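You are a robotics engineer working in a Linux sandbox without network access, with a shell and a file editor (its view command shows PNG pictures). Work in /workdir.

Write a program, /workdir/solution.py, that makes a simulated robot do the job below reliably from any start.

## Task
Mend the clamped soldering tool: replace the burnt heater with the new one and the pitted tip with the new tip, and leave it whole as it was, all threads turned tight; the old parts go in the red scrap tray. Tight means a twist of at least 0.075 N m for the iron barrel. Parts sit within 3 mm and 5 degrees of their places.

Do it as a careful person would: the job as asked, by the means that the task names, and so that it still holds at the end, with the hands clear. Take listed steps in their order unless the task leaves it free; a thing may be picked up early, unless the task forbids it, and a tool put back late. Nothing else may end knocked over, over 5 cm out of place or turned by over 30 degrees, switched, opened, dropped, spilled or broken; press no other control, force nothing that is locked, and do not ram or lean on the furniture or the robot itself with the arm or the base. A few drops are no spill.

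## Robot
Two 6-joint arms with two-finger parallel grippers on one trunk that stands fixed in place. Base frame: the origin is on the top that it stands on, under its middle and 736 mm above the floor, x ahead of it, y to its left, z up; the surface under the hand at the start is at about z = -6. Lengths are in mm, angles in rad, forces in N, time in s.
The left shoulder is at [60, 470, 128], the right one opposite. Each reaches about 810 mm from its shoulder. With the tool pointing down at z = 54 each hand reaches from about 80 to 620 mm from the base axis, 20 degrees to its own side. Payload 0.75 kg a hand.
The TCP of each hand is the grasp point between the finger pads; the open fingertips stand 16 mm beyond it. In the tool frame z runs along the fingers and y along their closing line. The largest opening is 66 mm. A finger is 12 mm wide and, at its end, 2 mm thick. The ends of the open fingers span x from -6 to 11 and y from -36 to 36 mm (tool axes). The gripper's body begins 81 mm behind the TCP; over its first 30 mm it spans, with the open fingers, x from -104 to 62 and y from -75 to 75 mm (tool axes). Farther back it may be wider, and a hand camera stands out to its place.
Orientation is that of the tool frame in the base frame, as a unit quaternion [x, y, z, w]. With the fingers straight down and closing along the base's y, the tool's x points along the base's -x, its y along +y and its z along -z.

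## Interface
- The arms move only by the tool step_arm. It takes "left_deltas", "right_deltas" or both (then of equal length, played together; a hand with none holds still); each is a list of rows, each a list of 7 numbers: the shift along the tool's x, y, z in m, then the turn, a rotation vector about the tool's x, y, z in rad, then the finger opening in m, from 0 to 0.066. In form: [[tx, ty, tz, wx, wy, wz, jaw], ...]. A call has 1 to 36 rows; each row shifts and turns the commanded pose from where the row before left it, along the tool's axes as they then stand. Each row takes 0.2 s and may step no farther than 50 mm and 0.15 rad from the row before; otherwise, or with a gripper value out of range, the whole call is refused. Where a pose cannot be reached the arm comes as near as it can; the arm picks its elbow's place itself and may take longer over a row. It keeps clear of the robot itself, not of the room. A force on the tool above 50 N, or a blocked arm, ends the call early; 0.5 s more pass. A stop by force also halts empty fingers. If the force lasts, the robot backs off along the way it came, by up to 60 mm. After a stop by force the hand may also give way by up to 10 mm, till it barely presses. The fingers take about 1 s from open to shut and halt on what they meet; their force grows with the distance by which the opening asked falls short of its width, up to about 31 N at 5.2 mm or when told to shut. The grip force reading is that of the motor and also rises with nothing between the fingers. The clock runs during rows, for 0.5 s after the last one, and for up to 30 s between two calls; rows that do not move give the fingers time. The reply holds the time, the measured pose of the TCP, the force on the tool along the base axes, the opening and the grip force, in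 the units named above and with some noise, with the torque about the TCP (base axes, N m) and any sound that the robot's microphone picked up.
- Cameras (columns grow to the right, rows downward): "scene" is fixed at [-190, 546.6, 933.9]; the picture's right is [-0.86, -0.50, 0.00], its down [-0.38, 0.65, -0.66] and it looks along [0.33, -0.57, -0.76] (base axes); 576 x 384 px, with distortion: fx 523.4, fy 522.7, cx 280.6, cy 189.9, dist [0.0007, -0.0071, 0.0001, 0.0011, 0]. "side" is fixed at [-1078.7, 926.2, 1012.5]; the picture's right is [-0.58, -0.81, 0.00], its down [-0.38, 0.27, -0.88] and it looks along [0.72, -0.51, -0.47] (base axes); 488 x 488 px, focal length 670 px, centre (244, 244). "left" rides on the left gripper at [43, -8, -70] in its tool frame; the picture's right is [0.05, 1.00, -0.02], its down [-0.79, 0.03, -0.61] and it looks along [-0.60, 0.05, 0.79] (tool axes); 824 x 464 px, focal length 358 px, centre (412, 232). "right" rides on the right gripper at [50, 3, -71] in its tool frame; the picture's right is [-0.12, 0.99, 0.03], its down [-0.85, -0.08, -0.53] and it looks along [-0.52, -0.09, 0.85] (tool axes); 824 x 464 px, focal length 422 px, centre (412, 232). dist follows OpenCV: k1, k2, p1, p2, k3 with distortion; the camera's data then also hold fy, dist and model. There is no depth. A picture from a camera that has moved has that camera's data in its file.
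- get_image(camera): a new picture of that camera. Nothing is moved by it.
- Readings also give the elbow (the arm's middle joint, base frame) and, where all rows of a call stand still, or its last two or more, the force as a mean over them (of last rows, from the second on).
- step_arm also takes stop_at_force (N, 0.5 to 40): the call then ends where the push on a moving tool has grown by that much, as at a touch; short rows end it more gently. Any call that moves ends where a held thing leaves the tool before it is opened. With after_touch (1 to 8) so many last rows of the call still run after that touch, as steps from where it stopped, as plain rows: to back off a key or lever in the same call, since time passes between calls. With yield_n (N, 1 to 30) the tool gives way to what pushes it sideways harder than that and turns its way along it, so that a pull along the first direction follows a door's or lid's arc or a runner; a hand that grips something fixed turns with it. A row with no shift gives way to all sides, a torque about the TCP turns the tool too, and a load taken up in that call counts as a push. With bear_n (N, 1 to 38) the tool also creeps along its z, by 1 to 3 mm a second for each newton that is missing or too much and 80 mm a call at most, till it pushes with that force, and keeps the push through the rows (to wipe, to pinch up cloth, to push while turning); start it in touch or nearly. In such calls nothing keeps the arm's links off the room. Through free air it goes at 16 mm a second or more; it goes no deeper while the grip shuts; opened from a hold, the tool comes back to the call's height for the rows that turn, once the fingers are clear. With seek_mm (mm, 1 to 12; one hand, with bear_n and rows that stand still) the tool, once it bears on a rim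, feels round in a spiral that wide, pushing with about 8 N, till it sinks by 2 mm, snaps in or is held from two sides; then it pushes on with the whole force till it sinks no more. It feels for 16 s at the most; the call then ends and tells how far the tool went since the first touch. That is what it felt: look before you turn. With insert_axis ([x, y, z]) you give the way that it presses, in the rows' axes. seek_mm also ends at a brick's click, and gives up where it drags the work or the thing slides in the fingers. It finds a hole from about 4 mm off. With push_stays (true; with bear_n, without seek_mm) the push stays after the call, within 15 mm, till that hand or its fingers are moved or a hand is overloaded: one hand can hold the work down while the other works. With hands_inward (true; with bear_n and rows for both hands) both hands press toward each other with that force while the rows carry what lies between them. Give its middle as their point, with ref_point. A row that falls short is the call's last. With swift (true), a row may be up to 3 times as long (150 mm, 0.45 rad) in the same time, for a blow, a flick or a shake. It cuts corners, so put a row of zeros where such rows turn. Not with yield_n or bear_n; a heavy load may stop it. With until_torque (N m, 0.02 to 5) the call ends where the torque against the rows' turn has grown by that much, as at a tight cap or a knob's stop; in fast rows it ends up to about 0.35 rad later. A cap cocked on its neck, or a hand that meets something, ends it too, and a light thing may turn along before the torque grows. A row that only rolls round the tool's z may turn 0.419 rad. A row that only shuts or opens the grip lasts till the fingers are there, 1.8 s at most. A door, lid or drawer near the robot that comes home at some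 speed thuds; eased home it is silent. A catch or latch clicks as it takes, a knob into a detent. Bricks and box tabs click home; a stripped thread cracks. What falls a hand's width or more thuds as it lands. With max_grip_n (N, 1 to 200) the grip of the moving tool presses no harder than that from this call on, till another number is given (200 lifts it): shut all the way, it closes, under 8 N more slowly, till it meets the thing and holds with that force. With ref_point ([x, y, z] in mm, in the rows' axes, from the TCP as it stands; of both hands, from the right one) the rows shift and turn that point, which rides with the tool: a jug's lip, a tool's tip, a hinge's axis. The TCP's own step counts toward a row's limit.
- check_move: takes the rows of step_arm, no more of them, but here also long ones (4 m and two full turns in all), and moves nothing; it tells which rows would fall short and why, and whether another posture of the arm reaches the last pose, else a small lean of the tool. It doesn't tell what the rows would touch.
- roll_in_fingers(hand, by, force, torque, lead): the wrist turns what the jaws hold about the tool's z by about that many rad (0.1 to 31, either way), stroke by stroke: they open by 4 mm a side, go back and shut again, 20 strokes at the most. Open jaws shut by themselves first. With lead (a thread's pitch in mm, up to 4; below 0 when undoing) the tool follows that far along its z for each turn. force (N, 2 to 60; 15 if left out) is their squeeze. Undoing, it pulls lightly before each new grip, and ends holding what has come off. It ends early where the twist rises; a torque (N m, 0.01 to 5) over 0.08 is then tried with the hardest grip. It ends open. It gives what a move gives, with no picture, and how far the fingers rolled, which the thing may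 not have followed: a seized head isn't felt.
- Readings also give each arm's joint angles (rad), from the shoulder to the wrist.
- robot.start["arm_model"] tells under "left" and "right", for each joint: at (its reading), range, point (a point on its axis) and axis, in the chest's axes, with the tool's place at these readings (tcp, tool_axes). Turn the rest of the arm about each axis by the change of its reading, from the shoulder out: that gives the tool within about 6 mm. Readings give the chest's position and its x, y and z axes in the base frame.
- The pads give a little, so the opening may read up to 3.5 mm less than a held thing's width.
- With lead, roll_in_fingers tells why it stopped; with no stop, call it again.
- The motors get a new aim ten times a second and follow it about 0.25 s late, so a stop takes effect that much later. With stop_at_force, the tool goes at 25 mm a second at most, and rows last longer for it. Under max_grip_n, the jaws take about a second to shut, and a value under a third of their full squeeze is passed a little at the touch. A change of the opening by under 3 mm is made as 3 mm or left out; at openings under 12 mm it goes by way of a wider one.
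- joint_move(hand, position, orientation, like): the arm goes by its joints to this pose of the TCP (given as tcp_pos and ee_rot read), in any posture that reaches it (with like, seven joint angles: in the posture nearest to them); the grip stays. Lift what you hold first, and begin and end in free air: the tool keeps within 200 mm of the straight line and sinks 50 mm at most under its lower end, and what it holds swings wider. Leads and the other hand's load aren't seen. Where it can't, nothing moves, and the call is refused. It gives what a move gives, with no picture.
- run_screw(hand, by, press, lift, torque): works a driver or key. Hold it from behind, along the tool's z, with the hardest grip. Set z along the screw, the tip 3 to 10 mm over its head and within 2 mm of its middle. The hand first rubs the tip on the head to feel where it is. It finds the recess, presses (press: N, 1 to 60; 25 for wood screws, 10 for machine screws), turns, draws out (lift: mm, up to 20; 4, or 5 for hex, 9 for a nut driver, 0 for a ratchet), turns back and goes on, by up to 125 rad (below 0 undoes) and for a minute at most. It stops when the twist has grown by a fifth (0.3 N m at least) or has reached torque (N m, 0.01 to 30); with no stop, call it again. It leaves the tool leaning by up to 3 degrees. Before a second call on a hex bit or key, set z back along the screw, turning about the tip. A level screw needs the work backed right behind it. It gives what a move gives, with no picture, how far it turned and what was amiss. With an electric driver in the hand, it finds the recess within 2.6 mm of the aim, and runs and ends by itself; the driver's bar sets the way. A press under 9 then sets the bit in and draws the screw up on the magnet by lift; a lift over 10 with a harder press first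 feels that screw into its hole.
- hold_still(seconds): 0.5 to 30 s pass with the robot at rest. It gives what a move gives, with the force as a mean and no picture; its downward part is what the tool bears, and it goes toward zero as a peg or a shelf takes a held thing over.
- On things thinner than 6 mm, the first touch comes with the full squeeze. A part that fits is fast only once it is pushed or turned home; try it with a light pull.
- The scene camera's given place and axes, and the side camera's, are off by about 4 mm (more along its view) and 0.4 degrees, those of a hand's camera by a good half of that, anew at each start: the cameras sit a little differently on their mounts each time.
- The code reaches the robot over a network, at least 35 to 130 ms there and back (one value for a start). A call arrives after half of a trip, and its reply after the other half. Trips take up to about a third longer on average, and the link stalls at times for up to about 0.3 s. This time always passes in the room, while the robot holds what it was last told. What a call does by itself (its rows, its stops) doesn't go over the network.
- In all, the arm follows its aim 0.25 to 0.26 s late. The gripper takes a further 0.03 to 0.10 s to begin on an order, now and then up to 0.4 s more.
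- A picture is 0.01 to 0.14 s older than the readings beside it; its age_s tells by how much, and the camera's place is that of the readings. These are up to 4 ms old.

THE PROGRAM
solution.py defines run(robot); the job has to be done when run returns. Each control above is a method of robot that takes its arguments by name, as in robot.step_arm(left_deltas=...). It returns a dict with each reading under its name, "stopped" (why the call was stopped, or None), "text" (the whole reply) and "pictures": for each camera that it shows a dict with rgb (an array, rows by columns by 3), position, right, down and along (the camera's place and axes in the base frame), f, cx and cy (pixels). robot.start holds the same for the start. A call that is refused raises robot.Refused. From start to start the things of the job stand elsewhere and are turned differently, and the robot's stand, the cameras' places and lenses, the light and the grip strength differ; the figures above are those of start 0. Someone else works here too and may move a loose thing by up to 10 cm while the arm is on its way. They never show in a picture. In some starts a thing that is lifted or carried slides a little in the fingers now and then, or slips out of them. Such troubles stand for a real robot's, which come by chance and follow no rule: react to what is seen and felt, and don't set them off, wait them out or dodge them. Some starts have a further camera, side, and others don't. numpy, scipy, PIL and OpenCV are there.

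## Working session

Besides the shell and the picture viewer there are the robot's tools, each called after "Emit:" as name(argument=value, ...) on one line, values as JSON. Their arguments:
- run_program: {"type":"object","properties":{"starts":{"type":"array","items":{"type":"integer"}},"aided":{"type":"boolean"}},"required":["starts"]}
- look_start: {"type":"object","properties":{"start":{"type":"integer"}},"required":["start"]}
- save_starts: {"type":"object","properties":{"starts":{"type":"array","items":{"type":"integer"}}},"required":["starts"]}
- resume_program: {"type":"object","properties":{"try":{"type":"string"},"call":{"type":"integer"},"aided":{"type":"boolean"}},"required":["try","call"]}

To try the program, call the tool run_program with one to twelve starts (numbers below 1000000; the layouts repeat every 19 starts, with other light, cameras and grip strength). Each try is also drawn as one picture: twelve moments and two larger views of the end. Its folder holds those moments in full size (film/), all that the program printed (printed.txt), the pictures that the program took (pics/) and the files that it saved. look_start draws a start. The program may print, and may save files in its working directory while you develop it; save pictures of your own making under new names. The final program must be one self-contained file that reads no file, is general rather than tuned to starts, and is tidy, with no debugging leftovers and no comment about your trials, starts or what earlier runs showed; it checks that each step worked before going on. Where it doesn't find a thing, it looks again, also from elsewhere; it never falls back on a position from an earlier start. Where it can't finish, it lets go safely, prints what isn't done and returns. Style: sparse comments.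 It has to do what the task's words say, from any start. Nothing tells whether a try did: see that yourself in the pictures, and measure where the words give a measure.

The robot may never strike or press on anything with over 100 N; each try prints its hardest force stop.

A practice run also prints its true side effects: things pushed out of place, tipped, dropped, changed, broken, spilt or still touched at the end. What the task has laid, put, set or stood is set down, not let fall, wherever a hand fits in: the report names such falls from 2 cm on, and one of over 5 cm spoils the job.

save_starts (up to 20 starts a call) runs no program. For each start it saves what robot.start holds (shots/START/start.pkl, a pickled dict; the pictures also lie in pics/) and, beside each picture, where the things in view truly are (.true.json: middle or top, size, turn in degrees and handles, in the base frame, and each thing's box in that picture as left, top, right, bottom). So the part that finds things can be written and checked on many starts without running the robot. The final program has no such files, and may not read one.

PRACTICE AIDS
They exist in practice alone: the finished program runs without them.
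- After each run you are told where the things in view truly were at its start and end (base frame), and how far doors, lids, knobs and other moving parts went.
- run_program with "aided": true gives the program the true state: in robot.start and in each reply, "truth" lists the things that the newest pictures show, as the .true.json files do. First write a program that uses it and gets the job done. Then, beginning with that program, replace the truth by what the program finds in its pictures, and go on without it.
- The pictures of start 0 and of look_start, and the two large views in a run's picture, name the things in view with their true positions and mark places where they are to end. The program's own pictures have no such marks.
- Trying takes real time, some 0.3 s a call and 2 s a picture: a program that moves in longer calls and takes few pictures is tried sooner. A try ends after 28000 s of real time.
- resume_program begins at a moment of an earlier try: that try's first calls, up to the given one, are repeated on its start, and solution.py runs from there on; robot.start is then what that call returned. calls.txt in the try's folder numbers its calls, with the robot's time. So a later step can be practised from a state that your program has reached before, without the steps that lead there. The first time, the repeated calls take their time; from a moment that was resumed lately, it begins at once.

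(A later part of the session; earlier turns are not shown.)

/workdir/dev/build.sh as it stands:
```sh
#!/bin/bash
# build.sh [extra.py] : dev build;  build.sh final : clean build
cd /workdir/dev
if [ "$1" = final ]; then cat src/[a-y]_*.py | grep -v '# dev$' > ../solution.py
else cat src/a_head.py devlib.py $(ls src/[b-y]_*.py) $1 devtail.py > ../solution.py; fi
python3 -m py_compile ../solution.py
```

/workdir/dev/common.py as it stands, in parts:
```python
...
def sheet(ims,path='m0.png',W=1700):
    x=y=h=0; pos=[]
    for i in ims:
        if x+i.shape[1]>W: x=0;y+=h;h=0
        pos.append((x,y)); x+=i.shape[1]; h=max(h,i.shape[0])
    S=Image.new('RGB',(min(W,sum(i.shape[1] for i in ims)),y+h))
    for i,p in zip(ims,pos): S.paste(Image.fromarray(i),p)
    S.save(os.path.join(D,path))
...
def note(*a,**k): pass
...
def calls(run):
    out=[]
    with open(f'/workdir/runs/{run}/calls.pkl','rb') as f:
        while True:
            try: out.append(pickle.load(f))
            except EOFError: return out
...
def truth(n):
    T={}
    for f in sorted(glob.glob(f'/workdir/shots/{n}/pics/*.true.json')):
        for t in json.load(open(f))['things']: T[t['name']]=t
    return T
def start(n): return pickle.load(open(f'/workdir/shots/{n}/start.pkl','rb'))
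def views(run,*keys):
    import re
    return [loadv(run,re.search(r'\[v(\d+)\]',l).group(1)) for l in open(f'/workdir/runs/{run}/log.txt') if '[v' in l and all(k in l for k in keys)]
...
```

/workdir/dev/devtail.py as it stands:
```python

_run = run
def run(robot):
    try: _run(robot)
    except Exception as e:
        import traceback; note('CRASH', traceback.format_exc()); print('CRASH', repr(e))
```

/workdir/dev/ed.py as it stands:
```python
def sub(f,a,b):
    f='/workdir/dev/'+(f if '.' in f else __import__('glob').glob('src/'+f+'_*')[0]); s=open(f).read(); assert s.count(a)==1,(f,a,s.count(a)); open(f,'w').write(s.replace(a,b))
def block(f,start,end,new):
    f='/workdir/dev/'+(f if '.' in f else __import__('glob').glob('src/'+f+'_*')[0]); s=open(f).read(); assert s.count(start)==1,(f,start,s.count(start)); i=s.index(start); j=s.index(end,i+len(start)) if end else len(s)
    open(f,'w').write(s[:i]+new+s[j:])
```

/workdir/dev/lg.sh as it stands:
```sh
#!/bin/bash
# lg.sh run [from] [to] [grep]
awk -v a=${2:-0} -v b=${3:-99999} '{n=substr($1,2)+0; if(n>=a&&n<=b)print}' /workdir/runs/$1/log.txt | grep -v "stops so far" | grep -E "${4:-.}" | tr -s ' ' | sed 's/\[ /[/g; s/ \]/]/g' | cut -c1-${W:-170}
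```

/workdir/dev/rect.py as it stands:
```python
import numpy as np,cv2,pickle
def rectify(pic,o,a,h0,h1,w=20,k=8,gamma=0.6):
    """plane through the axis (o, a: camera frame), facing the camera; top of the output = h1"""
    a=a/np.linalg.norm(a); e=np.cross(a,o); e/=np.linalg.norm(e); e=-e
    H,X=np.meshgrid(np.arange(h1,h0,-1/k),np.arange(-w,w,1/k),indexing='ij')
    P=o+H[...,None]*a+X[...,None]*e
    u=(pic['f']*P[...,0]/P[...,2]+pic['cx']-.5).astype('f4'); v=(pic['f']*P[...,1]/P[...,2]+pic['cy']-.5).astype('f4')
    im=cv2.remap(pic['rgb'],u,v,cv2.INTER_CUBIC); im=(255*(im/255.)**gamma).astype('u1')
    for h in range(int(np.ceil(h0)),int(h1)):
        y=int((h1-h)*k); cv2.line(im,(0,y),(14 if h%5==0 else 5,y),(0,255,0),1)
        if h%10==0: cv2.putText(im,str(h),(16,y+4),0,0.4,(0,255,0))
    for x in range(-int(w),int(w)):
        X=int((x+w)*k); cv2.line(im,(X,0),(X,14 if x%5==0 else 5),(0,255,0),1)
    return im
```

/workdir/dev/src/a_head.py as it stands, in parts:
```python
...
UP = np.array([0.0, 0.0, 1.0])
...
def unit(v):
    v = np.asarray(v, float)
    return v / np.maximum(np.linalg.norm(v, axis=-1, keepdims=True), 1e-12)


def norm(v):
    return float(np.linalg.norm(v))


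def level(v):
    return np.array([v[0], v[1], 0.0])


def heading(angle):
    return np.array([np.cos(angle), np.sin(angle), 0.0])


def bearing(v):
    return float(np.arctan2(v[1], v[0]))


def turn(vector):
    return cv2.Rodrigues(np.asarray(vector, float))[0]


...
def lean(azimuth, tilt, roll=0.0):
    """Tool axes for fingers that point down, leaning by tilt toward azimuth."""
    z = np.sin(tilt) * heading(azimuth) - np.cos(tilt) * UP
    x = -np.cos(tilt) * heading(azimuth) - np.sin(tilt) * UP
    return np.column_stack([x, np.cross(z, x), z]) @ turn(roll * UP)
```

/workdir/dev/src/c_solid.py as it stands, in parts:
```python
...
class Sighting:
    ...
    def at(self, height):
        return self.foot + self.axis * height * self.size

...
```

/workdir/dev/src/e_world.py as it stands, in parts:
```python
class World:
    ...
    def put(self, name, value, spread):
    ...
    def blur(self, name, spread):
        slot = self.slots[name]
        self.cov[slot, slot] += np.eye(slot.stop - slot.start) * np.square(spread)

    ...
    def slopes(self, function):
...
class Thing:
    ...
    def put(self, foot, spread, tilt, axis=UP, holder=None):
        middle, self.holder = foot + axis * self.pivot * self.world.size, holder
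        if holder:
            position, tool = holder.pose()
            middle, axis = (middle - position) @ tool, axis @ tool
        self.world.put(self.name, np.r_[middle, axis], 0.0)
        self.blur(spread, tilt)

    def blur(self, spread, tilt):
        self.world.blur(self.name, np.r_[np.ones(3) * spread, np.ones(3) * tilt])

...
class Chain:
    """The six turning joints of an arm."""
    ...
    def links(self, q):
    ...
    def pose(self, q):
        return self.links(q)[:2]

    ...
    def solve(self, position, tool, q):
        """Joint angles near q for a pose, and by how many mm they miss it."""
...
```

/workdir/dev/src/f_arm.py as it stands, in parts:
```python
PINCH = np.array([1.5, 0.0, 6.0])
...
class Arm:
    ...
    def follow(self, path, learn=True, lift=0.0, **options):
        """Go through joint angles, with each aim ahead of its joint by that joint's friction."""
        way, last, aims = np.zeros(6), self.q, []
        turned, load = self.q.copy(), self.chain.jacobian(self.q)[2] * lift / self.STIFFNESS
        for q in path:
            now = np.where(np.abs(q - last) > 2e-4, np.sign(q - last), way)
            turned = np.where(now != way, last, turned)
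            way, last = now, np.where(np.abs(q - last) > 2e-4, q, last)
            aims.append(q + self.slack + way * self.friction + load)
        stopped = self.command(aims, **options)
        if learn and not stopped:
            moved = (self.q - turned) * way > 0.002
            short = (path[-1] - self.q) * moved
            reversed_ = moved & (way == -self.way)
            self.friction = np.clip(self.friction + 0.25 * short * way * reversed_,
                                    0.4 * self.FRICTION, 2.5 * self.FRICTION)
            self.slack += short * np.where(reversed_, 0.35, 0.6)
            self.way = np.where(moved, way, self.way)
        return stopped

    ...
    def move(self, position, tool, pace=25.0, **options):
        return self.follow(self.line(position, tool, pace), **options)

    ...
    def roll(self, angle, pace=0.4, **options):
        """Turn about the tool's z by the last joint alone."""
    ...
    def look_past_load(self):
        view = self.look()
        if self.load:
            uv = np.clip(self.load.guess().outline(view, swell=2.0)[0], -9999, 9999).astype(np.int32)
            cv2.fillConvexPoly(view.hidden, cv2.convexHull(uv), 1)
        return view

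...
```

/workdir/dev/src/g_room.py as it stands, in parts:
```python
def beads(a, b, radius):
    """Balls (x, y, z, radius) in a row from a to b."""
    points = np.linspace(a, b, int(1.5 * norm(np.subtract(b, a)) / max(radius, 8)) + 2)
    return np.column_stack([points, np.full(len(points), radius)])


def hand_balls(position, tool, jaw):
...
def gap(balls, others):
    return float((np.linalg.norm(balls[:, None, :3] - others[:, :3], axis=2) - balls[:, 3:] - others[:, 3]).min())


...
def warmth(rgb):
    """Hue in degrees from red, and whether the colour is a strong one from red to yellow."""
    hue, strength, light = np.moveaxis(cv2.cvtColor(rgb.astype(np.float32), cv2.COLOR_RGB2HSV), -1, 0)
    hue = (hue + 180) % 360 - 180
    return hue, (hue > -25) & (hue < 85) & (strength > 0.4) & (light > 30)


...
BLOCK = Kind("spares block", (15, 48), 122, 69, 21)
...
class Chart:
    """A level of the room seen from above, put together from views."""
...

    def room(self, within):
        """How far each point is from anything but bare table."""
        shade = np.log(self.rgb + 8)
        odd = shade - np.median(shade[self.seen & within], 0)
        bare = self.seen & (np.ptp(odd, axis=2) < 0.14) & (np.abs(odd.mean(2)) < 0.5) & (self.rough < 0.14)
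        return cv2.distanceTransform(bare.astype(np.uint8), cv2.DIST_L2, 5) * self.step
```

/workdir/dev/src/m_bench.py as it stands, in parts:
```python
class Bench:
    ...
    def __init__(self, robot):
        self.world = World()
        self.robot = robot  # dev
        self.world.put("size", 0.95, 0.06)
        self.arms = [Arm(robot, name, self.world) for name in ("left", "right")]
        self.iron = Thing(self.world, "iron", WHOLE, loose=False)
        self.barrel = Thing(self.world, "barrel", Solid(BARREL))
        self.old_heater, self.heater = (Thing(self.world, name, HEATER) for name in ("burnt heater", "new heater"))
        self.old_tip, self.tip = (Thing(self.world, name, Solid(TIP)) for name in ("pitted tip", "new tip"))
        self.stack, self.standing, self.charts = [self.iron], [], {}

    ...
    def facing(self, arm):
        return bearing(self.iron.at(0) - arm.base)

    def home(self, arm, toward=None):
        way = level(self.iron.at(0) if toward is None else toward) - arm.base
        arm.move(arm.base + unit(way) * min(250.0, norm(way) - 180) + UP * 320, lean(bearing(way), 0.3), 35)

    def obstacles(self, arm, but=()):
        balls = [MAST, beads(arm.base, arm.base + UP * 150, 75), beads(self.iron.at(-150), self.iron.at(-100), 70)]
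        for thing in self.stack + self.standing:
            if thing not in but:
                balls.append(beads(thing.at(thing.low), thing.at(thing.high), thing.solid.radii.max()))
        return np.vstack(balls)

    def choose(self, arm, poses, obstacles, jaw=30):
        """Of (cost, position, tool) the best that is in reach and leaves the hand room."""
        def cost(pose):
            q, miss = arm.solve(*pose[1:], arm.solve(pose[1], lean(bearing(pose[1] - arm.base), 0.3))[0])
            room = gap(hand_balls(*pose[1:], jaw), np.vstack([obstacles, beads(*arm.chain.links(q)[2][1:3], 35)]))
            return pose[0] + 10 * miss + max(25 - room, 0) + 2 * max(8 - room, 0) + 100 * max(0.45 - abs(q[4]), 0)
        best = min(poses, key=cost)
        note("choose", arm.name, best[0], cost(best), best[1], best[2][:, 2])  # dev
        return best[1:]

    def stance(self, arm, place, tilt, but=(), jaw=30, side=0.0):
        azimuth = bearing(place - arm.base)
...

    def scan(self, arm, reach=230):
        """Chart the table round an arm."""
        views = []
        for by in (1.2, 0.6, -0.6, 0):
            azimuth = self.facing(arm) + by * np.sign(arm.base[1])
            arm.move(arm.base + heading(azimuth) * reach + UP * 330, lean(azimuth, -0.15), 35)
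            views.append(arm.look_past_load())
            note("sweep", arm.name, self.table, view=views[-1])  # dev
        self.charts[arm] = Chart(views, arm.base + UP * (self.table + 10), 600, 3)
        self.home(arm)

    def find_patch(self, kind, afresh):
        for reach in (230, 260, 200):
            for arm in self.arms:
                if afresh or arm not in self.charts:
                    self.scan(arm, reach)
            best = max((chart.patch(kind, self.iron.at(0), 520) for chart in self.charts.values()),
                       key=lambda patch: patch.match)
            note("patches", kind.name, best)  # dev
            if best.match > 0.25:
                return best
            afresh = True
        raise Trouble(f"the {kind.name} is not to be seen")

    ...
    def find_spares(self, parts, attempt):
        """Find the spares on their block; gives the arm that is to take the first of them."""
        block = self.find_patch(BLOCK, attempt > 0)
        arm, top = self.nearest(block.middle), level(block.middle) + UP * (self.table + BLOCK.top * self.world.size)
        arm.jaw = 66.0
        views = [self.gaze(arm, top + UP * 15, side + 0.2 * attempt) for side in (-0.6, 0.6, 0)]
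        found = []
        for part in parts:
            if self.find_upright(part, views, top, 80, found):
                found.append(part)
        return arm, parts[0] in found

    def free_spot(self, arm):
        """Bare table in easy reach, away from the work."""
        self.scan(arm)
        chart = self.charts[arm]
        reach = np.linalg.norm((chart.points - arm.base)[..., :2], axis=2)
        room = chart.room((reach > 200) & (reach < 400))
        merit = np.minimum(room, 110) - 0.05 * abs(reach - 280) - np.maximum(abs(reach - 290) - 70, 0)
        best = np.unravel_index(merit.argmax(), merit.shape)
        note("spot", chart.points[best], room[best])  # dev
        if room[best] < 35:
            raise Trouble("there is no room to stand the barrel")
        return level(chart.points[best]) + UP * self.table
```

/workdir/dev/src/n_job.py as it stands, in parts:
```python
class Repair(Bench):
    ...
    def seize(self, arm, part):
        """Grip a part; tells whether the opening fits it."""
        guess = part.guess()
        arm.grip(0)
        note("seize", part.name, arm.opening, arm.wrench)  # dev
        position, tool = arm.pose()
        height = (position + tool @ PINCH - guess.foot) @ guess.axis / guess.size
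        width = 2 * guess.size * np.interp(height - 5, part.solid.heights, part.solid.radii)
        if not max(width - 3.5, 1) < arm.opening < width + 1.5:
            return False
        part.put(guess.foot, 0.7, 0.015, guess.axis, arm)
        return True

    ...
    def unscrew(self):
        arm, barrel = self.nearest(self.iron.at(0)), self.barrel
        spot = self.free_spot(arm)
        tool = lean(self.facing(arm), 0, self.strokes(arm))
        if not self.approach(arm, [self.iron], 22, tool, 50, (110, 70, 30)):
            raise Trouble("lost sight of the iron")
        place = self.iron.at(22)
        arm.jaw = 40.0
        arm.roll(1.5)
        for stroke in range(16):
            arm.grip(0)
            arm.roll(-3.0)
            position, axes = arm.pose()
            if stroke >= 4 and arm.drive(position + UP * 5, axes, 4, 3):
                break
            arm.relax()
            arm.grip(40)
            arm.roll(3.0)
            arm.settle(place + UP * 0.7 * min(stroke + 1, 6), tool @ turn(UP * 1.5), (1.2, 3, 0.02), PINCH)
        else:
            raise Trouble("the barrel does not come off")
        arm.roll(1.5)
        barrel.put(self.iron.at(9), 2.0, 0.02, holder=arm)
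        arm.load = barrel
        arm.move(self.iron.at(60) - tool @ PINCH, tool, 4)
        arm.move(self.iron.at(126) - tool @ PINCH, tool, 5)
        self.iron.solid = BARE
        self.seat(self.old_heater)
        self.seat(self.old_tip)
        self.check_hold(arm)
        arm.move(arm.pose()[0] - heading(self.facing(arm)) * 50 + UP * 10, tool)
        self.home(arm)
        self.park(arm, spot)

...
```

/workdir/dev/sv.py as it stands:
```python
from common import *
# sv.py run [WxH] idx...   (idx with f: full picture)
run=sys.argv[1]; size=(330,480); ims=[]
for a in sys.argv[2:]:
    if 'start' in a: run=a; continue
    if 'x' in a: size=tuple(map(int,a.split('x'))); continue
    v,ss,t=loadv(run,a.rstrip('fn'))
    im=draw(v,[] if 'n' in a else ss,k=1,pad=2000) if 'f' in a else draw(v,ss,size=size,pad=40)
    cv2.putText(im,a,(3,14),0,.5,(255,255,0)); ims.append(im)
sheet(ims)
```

View /workdir/runs/018_start41/film.png

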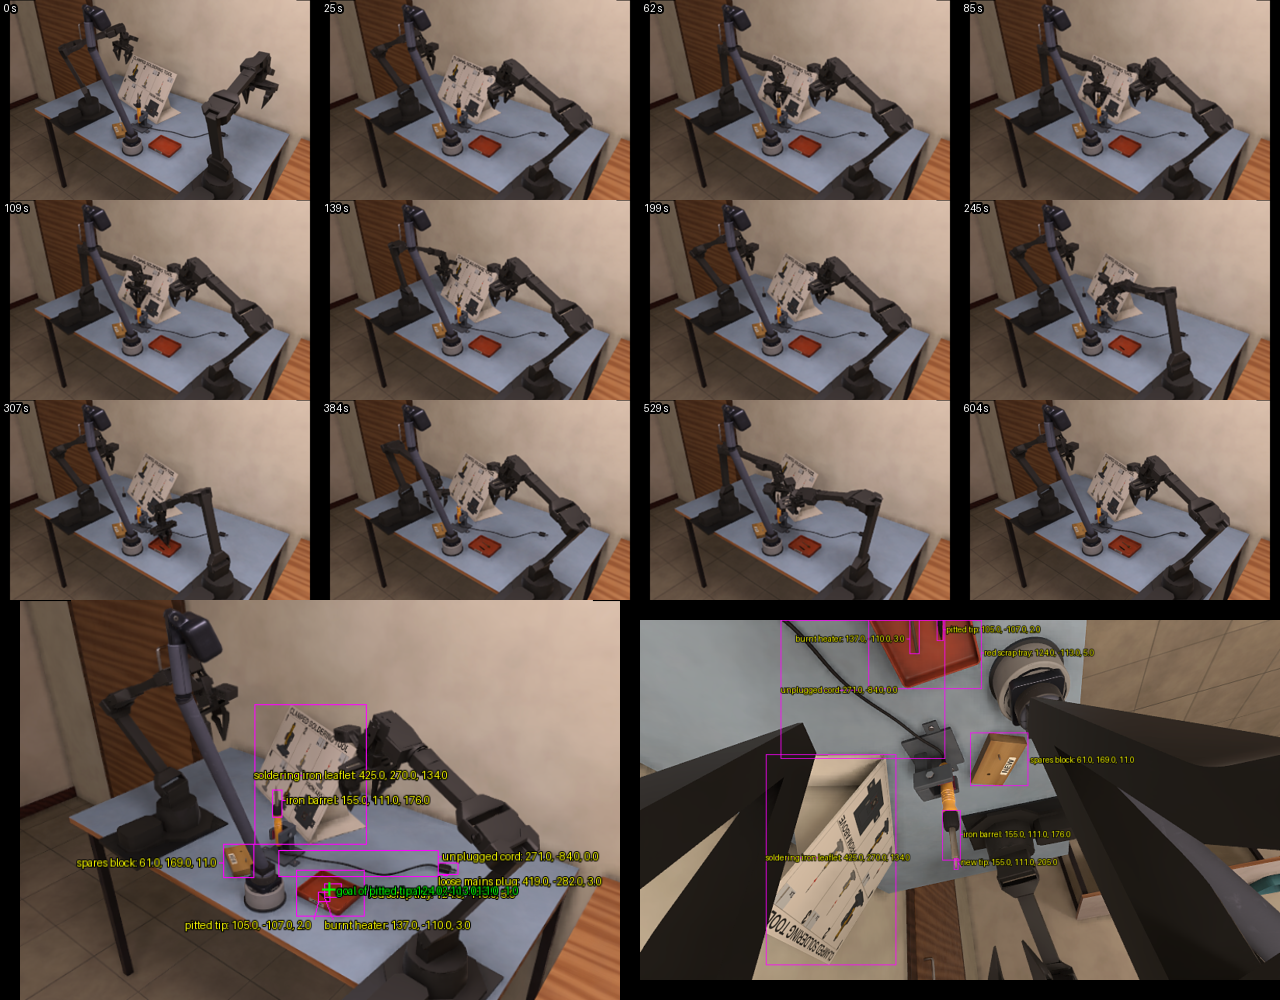

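```bash
cd /workdir/dev; W=150 ./lg.sh 018_start50 38 137 "drive|sight|settle" | head -40; python3 sv.py 018_start50 500x460 $(./lg.sh 018_start50 38 137 "sight" | grep -o 'v[0-9]*\]' | tr -d 'v]' | tail -4 | sed 's/$/fn/') || rm m0.png;  W=150 ./lg.sh 018_start40 168 200 "drive"; W=150 ./lg.sh 018_start41 185 225 "drive"
```

```text
#39 50s sight right iron 0.71 373 [0.42 -0.05 -0.92] [0.18 -0.36] [7.59 6.39 6.31] 0.886 [v13]
#41 52s sight right iron 0.7 373 [0.15 0.31 -0.51] [-0.08 -0.11] [0.93 2.11 3.39] 0.885 [v14]
#43 53s sight right iron 0.71 397 [0.18 0.62 -1.25] [0.07 0.26] [0.81 1.69 2.23] 0.886 [v15]
#45 55s sight right iron 0.73 395 [-0.05 -0.03 -0.16] [0.11 0.3] [0.72 1.39 1.56] 0.886 [v16]
#50 60s settle right 5 [-2.83 -0.07 1.14 0.23 0.21 0.01] 
#51 60s sight right iron 0.72 397 [0.13 0.04 -0.] [0.07 0.05] [1.13 1.58 1.14] 0.886 [v17]
#56 65s settle right 5 [-0.53 -0.21 1.26 0.21 0.24 -0.02] 
#57 65s sight right iron 0.77 397 [-0.13 0.08 0.24] [0.04 0.08] [1.29 1.38 1.18] 0.886 [v18]
#59 68s settle right 2 [-0.71 0.2 -0.41 0.45 0.15 -0.12] 
#73 85s settle right 8 [-0.68 0.63 1.02 0.28 0.2 0.08] 
#79 94s settle right 1 [0.14 -0.62 -0.67 -0.18 -0.01 0.1] 
#85 102s settle right 1 [-0.37 -0.35 -2.46 0.1 0.21 -0.87] 
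#91 111s settle right 1 [-0.43 0.43 0.65 -0.05 -0.13 -0.01] 
#94 116s drive 0.0 0.237 [-0.08 -0.07 -4.76] [-1.1 -2.1 -22.5 0.55 0.02 0.] 21.9 
#95 117s drive 4.0 0.1 [-0.08 -0.17 -4.66] [-1.2 1.1 -25.1 0.29 0.06 0.04] 21.9 
#99 122s settle right 1 [0.02 0.37 0.89 -0.08 0.11 0.34] 
#102 127s drive 0.0 0.109 [-0.09 -0.1 -4.89] [-0.6 -3.1 -24.5 0.59 0.1 0.] 21.3 
#103 128s drive 4.0 0.137 [-0.07 -0.07 -4.75] [-1.1 -3.8 -28.3 0.59 0.23 -0.04] 21.3 
#107 133s settle right 1 [-0.56 0.19 0.72 -0.08 -0. 0.58] 
#110 138s drive 0.0 0.099 [-0.1 0. -4.9] [-0.8 -2.5 -22.9 0.44 0.16 0.02] 21.3 
#111 139s drive 4.0 0.146 [-0.07 -0.07 -4.75] [0.7 -1.4 -26.4 0.5 0.21 -0.03] 21.3 
#115 145s settle right 1 [0.7 -0.2 -0.08 -0.07 -0. 0.14] 
#118 149s drive 0.0 3.807 [0.05 0.42 -1.19] [0. 0.4 -2.6 0.03 0.03 0.] 21.6 
#122 156s sight right barrel 0.66 265 [-0.27 -0.39 0.58] [-0.42 -0.66] [2.27 2.33 2.47] 0.886 [v19]
#126 162s sight right barrel 0.67 265 [-0. -0.09 0.13] [-0.3 -0.27] [0.28 0.6 0.95] 0.887 [v20]
#128 166s drive 0.0 3.465 [0.29 0.15 26.53] [-0.4 -0.5 3.6 -0.23 -0.04 0.07] 21.6 
#129 167s drive 0.0 3.999 [0.26 -0.22 22.54] [-0.5 0.1 4.7 -0.24 -0.07 0.04] 21.6 
#130 168s drive 0.0 3.2 [1.49 0.33 19.34] [0.2 1.2 4.1 -0.28 0. -0.02] 21.6 
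#131 169s drive 0.0 3.488 [1.55 0.26 15.85] [0. 1.7 4.3 -0.2 0. 0.01] 21.6 
#132 170s drive 0.0 0.784 [1.4 0.88 15.06] [0.5 -2.3 17.9 -0.49 0.01 0.12] 21.6 
#136 175s sight right barrel 0.67 313 [0.3 -0.63 3.95] [-0.27 -0.79] [11.24 12.84 10.07] 0.887 [v21]
#169 224s drive 0.0 0.281 [0.47 -0.51 -10.72] [-3.1 2.2 -13.3 0.43 -0.05 -0.21] 2.9 
#170 225s drive 4.0 0.098 [0.57 -0.51 -10.62] [-1.2 8.7 -9.5 -0.04 0.03 0.22] 2.9 
#171 226s drive 8.0 -0.006 [0.63 -0.51 -10.63] [1.2 10.1 -11.8 -0.2 0.02 0.24] 2.9 
#172 228s drive 12.0 0.102 [0.64 -0.41 -10.53] [2.4 7.7 -16. -0.18 -0.06 0.23] 2.9 
#173 229s drive 16.0 1.297 [0.38 0.19 -9.23] [4.4 10.5 -14.9 -0.52 -0.07 0.32] 2.9 
#174 230s drive 16.0 0.488 [0.4 0.18 -8.74] [0.6 2.1 -24.2 -0.04 -0.25 -0.12] 2.9 
#175 231s drive 20.0 1.386 [0.49 1.08 -7.35] [1.8 1.1 -25.4 -0.41 0.03 0.14] 2.9 
#176 232s drive 20.0 0.013 [0.49 1.19 -7.34] [2.8 11.1 -23.8 -0.14 0.12 0.18] 2.9 
#191 248s drive 0.0 1.176 [-0.4 -0.22 -9.82] [-0.6 -0.8 -4.6 0.13 -0.01 -0.16] 2.9 
#192 249s drive 4.0 8.499 [1.16 0.33 -1.32] [-0.8 -0.1 -3.9 -0.09 -0.01 0.08] 2.9 
#186 250s drive 0.0 -0.023 [-0.55 0.28 -11.02] [-2.1 1.2 -7.9 0.41 -0.01 -0.21] 3.1 
#187 251s drive 4.0 0.104 [-0.46 0.27 -10.92] [-2. 3.6 -12.3 0.15 -0.19 -0.16] 3.1 
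#188 252s drive 8.0 0.302 [-0.36 0.17 -10.62] [-3. 2.3 -18.6 0.31 -0.16 -0.18] 3.1 
#189 253s drive 12.0 1.291 [-0.05 0.26 -9.33] [1.6 3.6 -18.1 -0.17 0.04 0.12] 3.1 
#190 254s drive 12.0 0.0 [-0.05 0.26 -9.33] [-0.6 2.2 -19.6 -0.04 0.07 0.01] 3.1 
#191 256s drive 16.0 0.704 [0.03 0.35 -8.62] [3.3 5.9 -19.4 -0.49 -0.02 0.2] 3.1 
#215 281s drive 0.0 -0.117 [-0.93 -0.03 -11.12] [-1.2 0.4 -9.9 0.37 -0.03 -0.17] 3.1 
#216 282s drive 4.0 0.192 [-1.21 -0.35 -10.92] [-3.4 -0.2 -15.2 0.35 -0.14 -0.1] 3.1 
#217 283s drive 8.0 13.655 [0.65 1.62 2.73] [0.4 2.9 -3.7 -0.17 0.01 0.17] 3.1 
```

View /workdir/dev/m0.png

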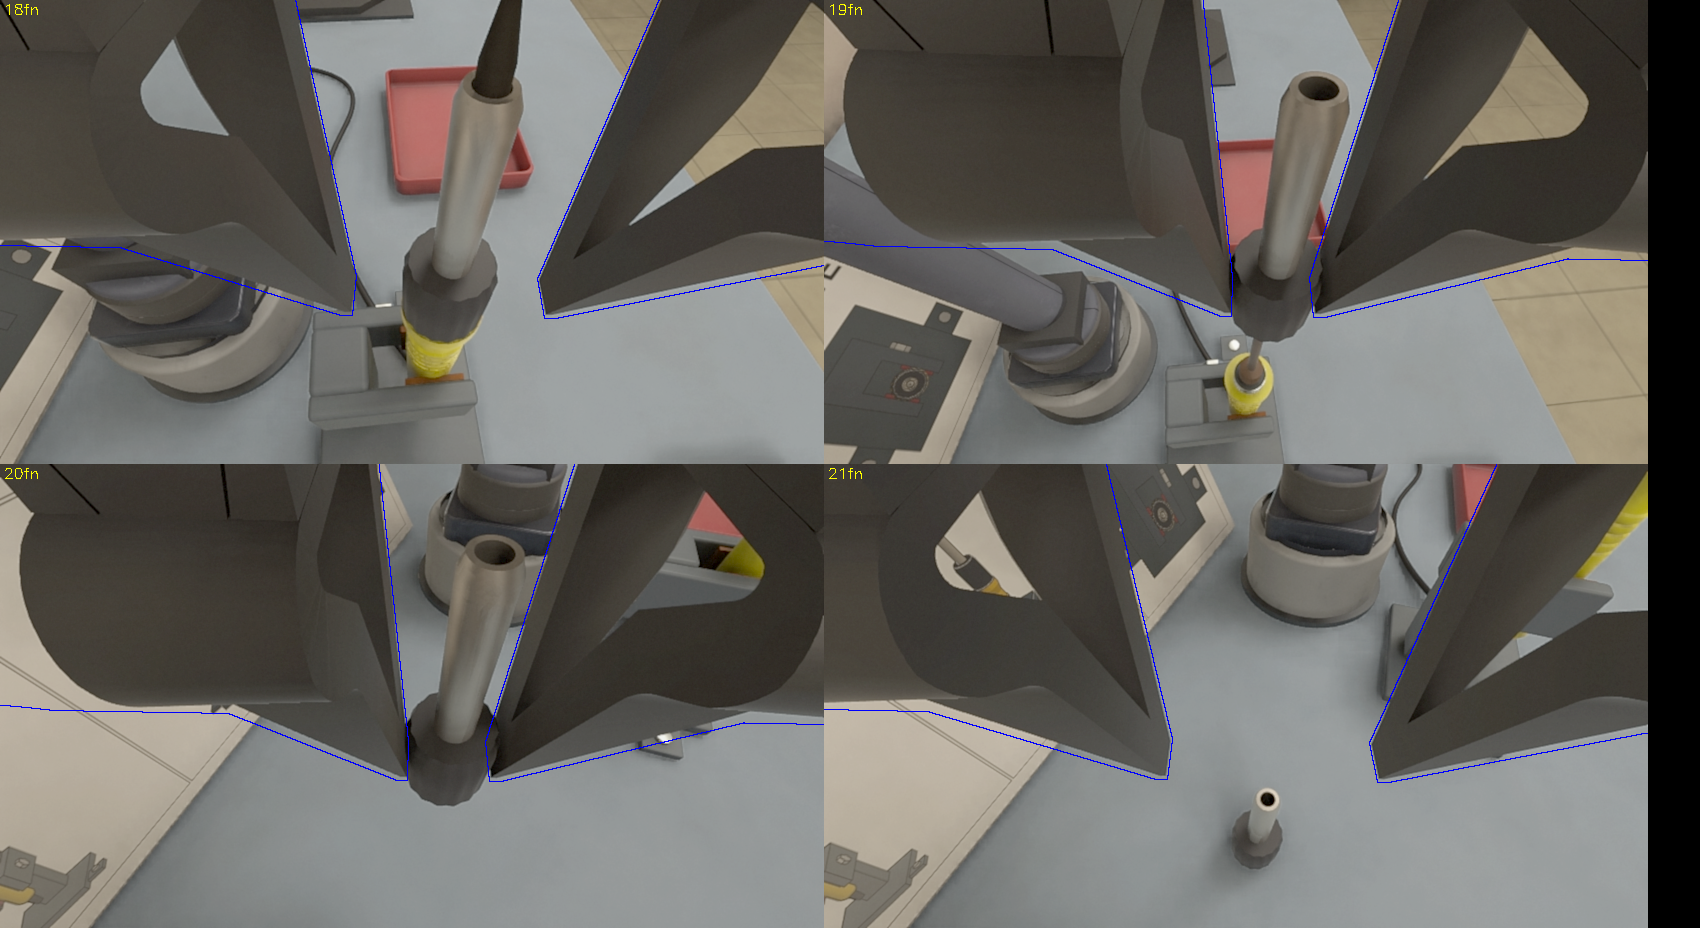

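```bash
cd /workdir/dev; cat > t13.py <<'E'
from common import *
ims=[]
for r,n,y in (('018_start41','left',470),('018_start40','left',470),('013_start26','left',470),('013_start34','left',470),('013_start37','left',470)):
    V=views(r,'sweep '+n)[:4]; base=np.array([60,y,float(V[0][2][2])])
    c=Chart([v[0] for v in V],base,500,3); rad=np.linalg.norm(c.points-base,axis=2)
    room=c.room((rad>200)&(rad<400)); im=(255*(c.rgb/255)**.7).astype('u1'); im[(room>0)&(room<4)]=(255,0,255); im[(room>40)&(room<44)]=(0,255,0); im[abs(rad-220)<1]=(255,255,0)
    ims.append(im[::-1,::-1])
sheet(ims)
for r,k in (('018_start41',192),('018_start43',198),('018_start40',177)):
    C={c[0]:c for c in calls(r)}; ch=Chain(start(0)['arm_model']['right'],np.array([0,0,128.]))
    for i in (k-2,k-1,k):
        c=C[i]; print(r,i,ch.pose(c[4]['right'])[0]-C[i-1][3]['right_tcp_pos'],c[4]['right']-np.array(C[i-1][3]['right_joint angles'])[Chain.JOINTS],c[3]['right_tcp_pos'],c[3]['right_ft_force'],(c[3]['stopped'] or '')[:55],c[3].get('heard'))
E
python3 t13.py || rm m0.png
```

```text
018_start41 190 [ 1.9  -1.17 67.64] [-0.01 -0.09 -0.03  0.04 -0.   -0.01] [158.3, 109.7, 180.1] [-0.6, 2.2, -19.6]  None
018_start41 191 [ 1.5  -2.19 81.64] [-0.01 -0.11 -0.03  0.05 -0.01 -0.01] [158.4, 109.8, 180.8] [3.3, 5.9, -19.4]  None
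018_start41 192 [-5.24 -2.92 94.88] [ 0.   -0.13 -0.04  0.03 -0.01 -0.  ] [158.1, 110.5, 181.7] [0.0, -1.7, 1.8] stopped in row 3 (right hand): the arm was blocked; the None
018_start43 196 [-1.52  0.61 59.96] [ 0.   -0.1  -0.03  0.03 -0.01  0.  ] [168.9, 3.0, 170.4] [4.6, 6.8, -21.5]  None
018_start43 197 [-1.69  0.4  70.07] [ 0.   -0.11 -0.03  0.04 -0.01 -0.01] [168.9, 3.1, 170.5] [4.6, 7.4, -26.5]  None
018_start43 198 [-1.98 -0.14 80.21] [ 0.   -0.13 -0.03  0.04 -0.01 -0.01] [169.3, 2.8, 171.2] [-0.9, -2.8, 3.4] stopped in row 3 (right hand): the arm was blocked; the None
018_start40 175 [-1.8  -0.35 81.12] [-0.   -0.11 -0.05  0.04 -0.01  0.  ] [64.4, 46.4, 195.6] [1.8, 1.1, -25.4]  None
018_start40 176 [-2.41 -3.57 75.08] [-0.   -0.11 -0.03  0.04 -0.01  0.  ] [64.4, 46.5, 195.6] [2.8, 11.1, -23.8]  None
018_start40 177 [-3.5  -5.37 86.03] [-0.   -0.13 -0.04  0.05 -0.   -0.02] [64.1, 46.9, 201.4] [-0.5, -1.4, 0.7] stopped in row 3 (right hand): the arm was blocked; the pop
```

View /workdir/dev/m0.png

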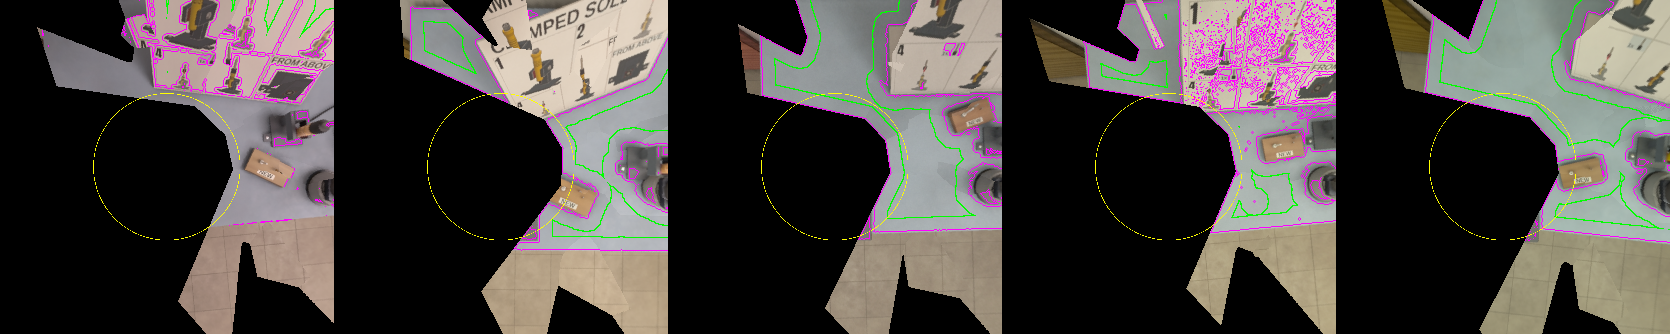

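```bash
cd /workdir/dev; python3 - <<'E'
from ed import *
block('g','    def room(self, within):',None,'''    def clearings(self, start, end):
        """How far each point is from anything but bare table (as it looks between two places),
        and balls along the faces of light things that may stand tall on it."""
        shade, way = np.log(self.rgb + 8), level(end - start)
        plain = self.seen & ~warmth(self.rgb)[1]
        along, aside = ((self.points - start) @ axis for axis in (unit(way), np.cross(UP, unit(way))))
        sample = plain & (along > 150) & (along < norm(way) - 70) & (np.abs(aside) < 100)
        odd = cv2.blur(shade, (2, 2)) - np.median(shade[sample], 0)
        bare = plain & (np.ptp(odd, axis=2) < 0.14) & (np.abs(odd.mean(2)) < 0.5)
        bare &= self.rough < 0.07 + 3 * np.median(self.rough[sample])
        bare = cv2.morphologyEx(bare.astype(np.uint8), cv2.MORPH_OPEN, np.ones((7, 7)))
        room, depth = (cv2.distanceTransform(mask, cv2.DIST_L2, 5) * self.step for mask in (bare, 1 - bare))
        light = cv2.blur((plain & (odd.mean(2) > 0) & (bare == 0)).astype(np.float32), (15, 15)) > 0.45
        tall = (light & (depth > 25) & (depth < 125))[::7, ::7]
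        points, depth = self.points[::7, ::7][tall], depth[::7, ::7][tall]
        return room, np.column_stack([points + np.outer(2.8 * (depth - 25), UP), np.full(len(points), 20.0)])


''')
block('m','    def scan(self','    def find_patch','''    def scan(self, arm, farther=0):
        """Chart the table round an arm."""
        views = []
        for by in (-0.6, 0, 0.6, 1.2):
            azimuth = self.facing(arm) + by * np.sign(arm.base[1])
            for reach in (210, 300) if arm.load else (195 + farther,):
                arm.move(arm.base + heading(azimuth) * reach + UP * 350, lean(azimuth, farther / 400 - 0.22), 35)
                views.append(arm.look_past_load())
                note("sweep", arm.name, self.table, view=views[-1])  # dev
        self.charts[arm] = Chart(views, arm.base + UP * (self.table + 10), 600, 3)
        if not arm.load:
            self.rooms[arm], self.slopes[arm] = self.charts[arm].clearings(arm.base, self.iron.at(0))
        self.home(arm)

''')
sub('m','''        for reach in (230, 260, 200):
''','''        for farther in (0, 60, -20):
''')
sub('m','self.scan(arm, reach)','self.scan(arm, farther)')
sub('m','self.stack, self.standing, self.charts = [self.iron], [], {}','self.stack, self.standing = [self.iron], []\n        self.charts, self.rooms, self.slopes = {}, {}, {}')
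block('m','        def cost(pose):','        best = min(poses','''        def cost(pose):
            q, miss = arm.solve(*pose[1:], arm.solve(pose[1], lean(bearing(pose[1] - arm.base), 0.3))[0])
            hand = hand_balls(*pose[1:], jaw)
            room = gap(hand, np.vstack([obstacles, beads(*arm.chain.links(q)[2][1:3], 35)]))
            doubt = np.clip(20 - gap(hand, self.slopes[arm]), 0, 40) if len(self.slopes.get(arm, ())) else 0
            strain = 10 * miss + 100 * max(0.45 - abs(q[4]), 0)
            return pose[0] + strain + doubt + max(25 - room, 0) + 2 * max(8 - room, 0)

''')
block('m','        self.scan(arm)\n        chart = self.charts[arm]','        best = np.unravel','''        self.scan(arm)
        chart, room = self.charts[arm], self.rooms[arm]
        reach = np.linalg.norm((chart.points - arm.base)[..., :2], axis=2)
        detour = np.linalg.norm((chart.points - arm.base - 260 * heading(self.facing(arm)))[..., :2], axis=2)
        merit = np.minimum(room, 90) - 0.12 * detour - np.maximum(abs(reach - 290) - 85, 0)
''')
sub('f','aims.append(q + self.slack + way * self.friction + load)','aims.append(q + np.clip(self.slack + way * self.friction + load, -0.108, 0.108))')
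sub('n','if not max(width - 3.5, 1) < arm.opening','if not 0.8 * width - 1 < arm.opening')
sub('n','''        arm.roll(1.5)
        barrel.put(self.iron.at(9), 2.0, 0.02, holder=arm)
        arm.load = barrel
        arm.move(self.iron.at(60) - tool @ PINCH, tool, 4)
''','''        barrel.put(self.iron.at(9), 2.0, 0.02, holder=arm)
        arm.load = barrel
        # The tip can catch on a step inside the barrel; turning the barrel lets it drop back.
        arm.move(position + UP * 26, axes, 4)
        arm.roll(3.0)
        arm.move(self.iron.at(55) - tool @ PINCH, tool @ turn(UP * 1.5), 4)
        arm.roll(-1.5)
''')
E
cat > t13.py <<'E'
from common import *
ims=[]
for r in sys.argv[1:]:
  for n,y in (('left',470),('right',-470)):
    V=views(r,'sweep '+n)[:4]
    if not V or (n=='right' and int(r.split('start')[1])%19!=12): continue
    base=np.array([60,y,float(V[0][2][2])+10]); T=truth(int(r.split('start')[1])%19)
    c=Chart([v[0] for v in V],base,500,3); rad=np.linalg.norm(c.points-base,axis=2)
    room,B=c.clearings(level(base),np.array(T['iron barrel']['centre'])); im=(255*(c.rgb/255)**.7).astype('u1'); im[(room>0)&(room<4)]=(255,0,255); im[(room>40)&(room<44)]=(0,255,0); im[abs(rad-205)<1]=(255,255,0)
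    for b in B: i,j=((b[:2]-base[:2]+500)/3).astype(int); im[i:i+2,j:j+2]=(255,0,0)
    ims.append(im[::-1,::-1])
sheet(ims)
E
python3 t13.py 018_start4{0,1,2,3,4} 013_start{26,34,37} 018_start50 || rm m0.png; ./build.sh
```

```text
(no output)
```

View /workdir/dev/m0.png

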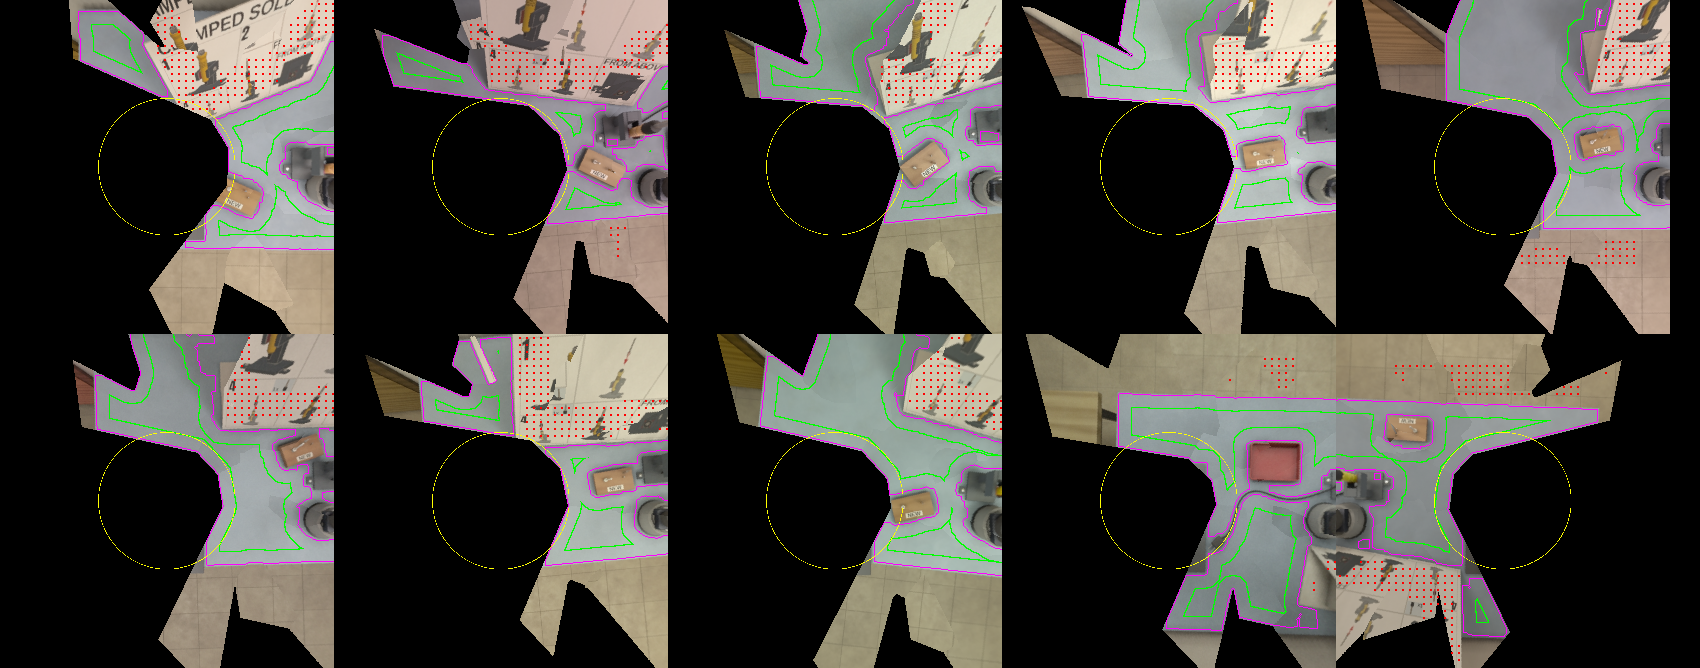

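```bash
cd /workdir/dev; python3 - <<'E'
from ed import *
sub('m','''        if not arm.load:
            self.rooms[arm], self.slopes[arm] = self.charts[arm].clearings(arm.base, self.iron.at(0))
''','''        if not arm.load:
            self.rooms[arm], self.slopes[arm] = self.charts[arm].clearings(arm.base, self.iron.at(0))
''')
sub('m','''        for thing in self.stack + self.standing:
''','''        if self.block and self.tip not in self.standing + self.stack:
            balls.append(beads(*(self.block.middle + UP * 35 + self.block.along * by for by in (-25, 25)), 40))
        for thing in self.stack + self.standing:
''')
sub('m','self.stack, self.standing = [self.iron], []','self.stack, self.standing, self.block = [self.iron], [], None')
sub('m','''        block = self.find_patch(BLOCK, attempt > 0)
''','''        block = self.block = self.find_patch(BLOCK, attempt > 0)
''')
sub('m','''        self.scan(arm)
        chart, room''','''        self.block = self.find_patch(BLOCK, False)
        chart, room''')
E
./build.sh
```

```text
(no output)
```

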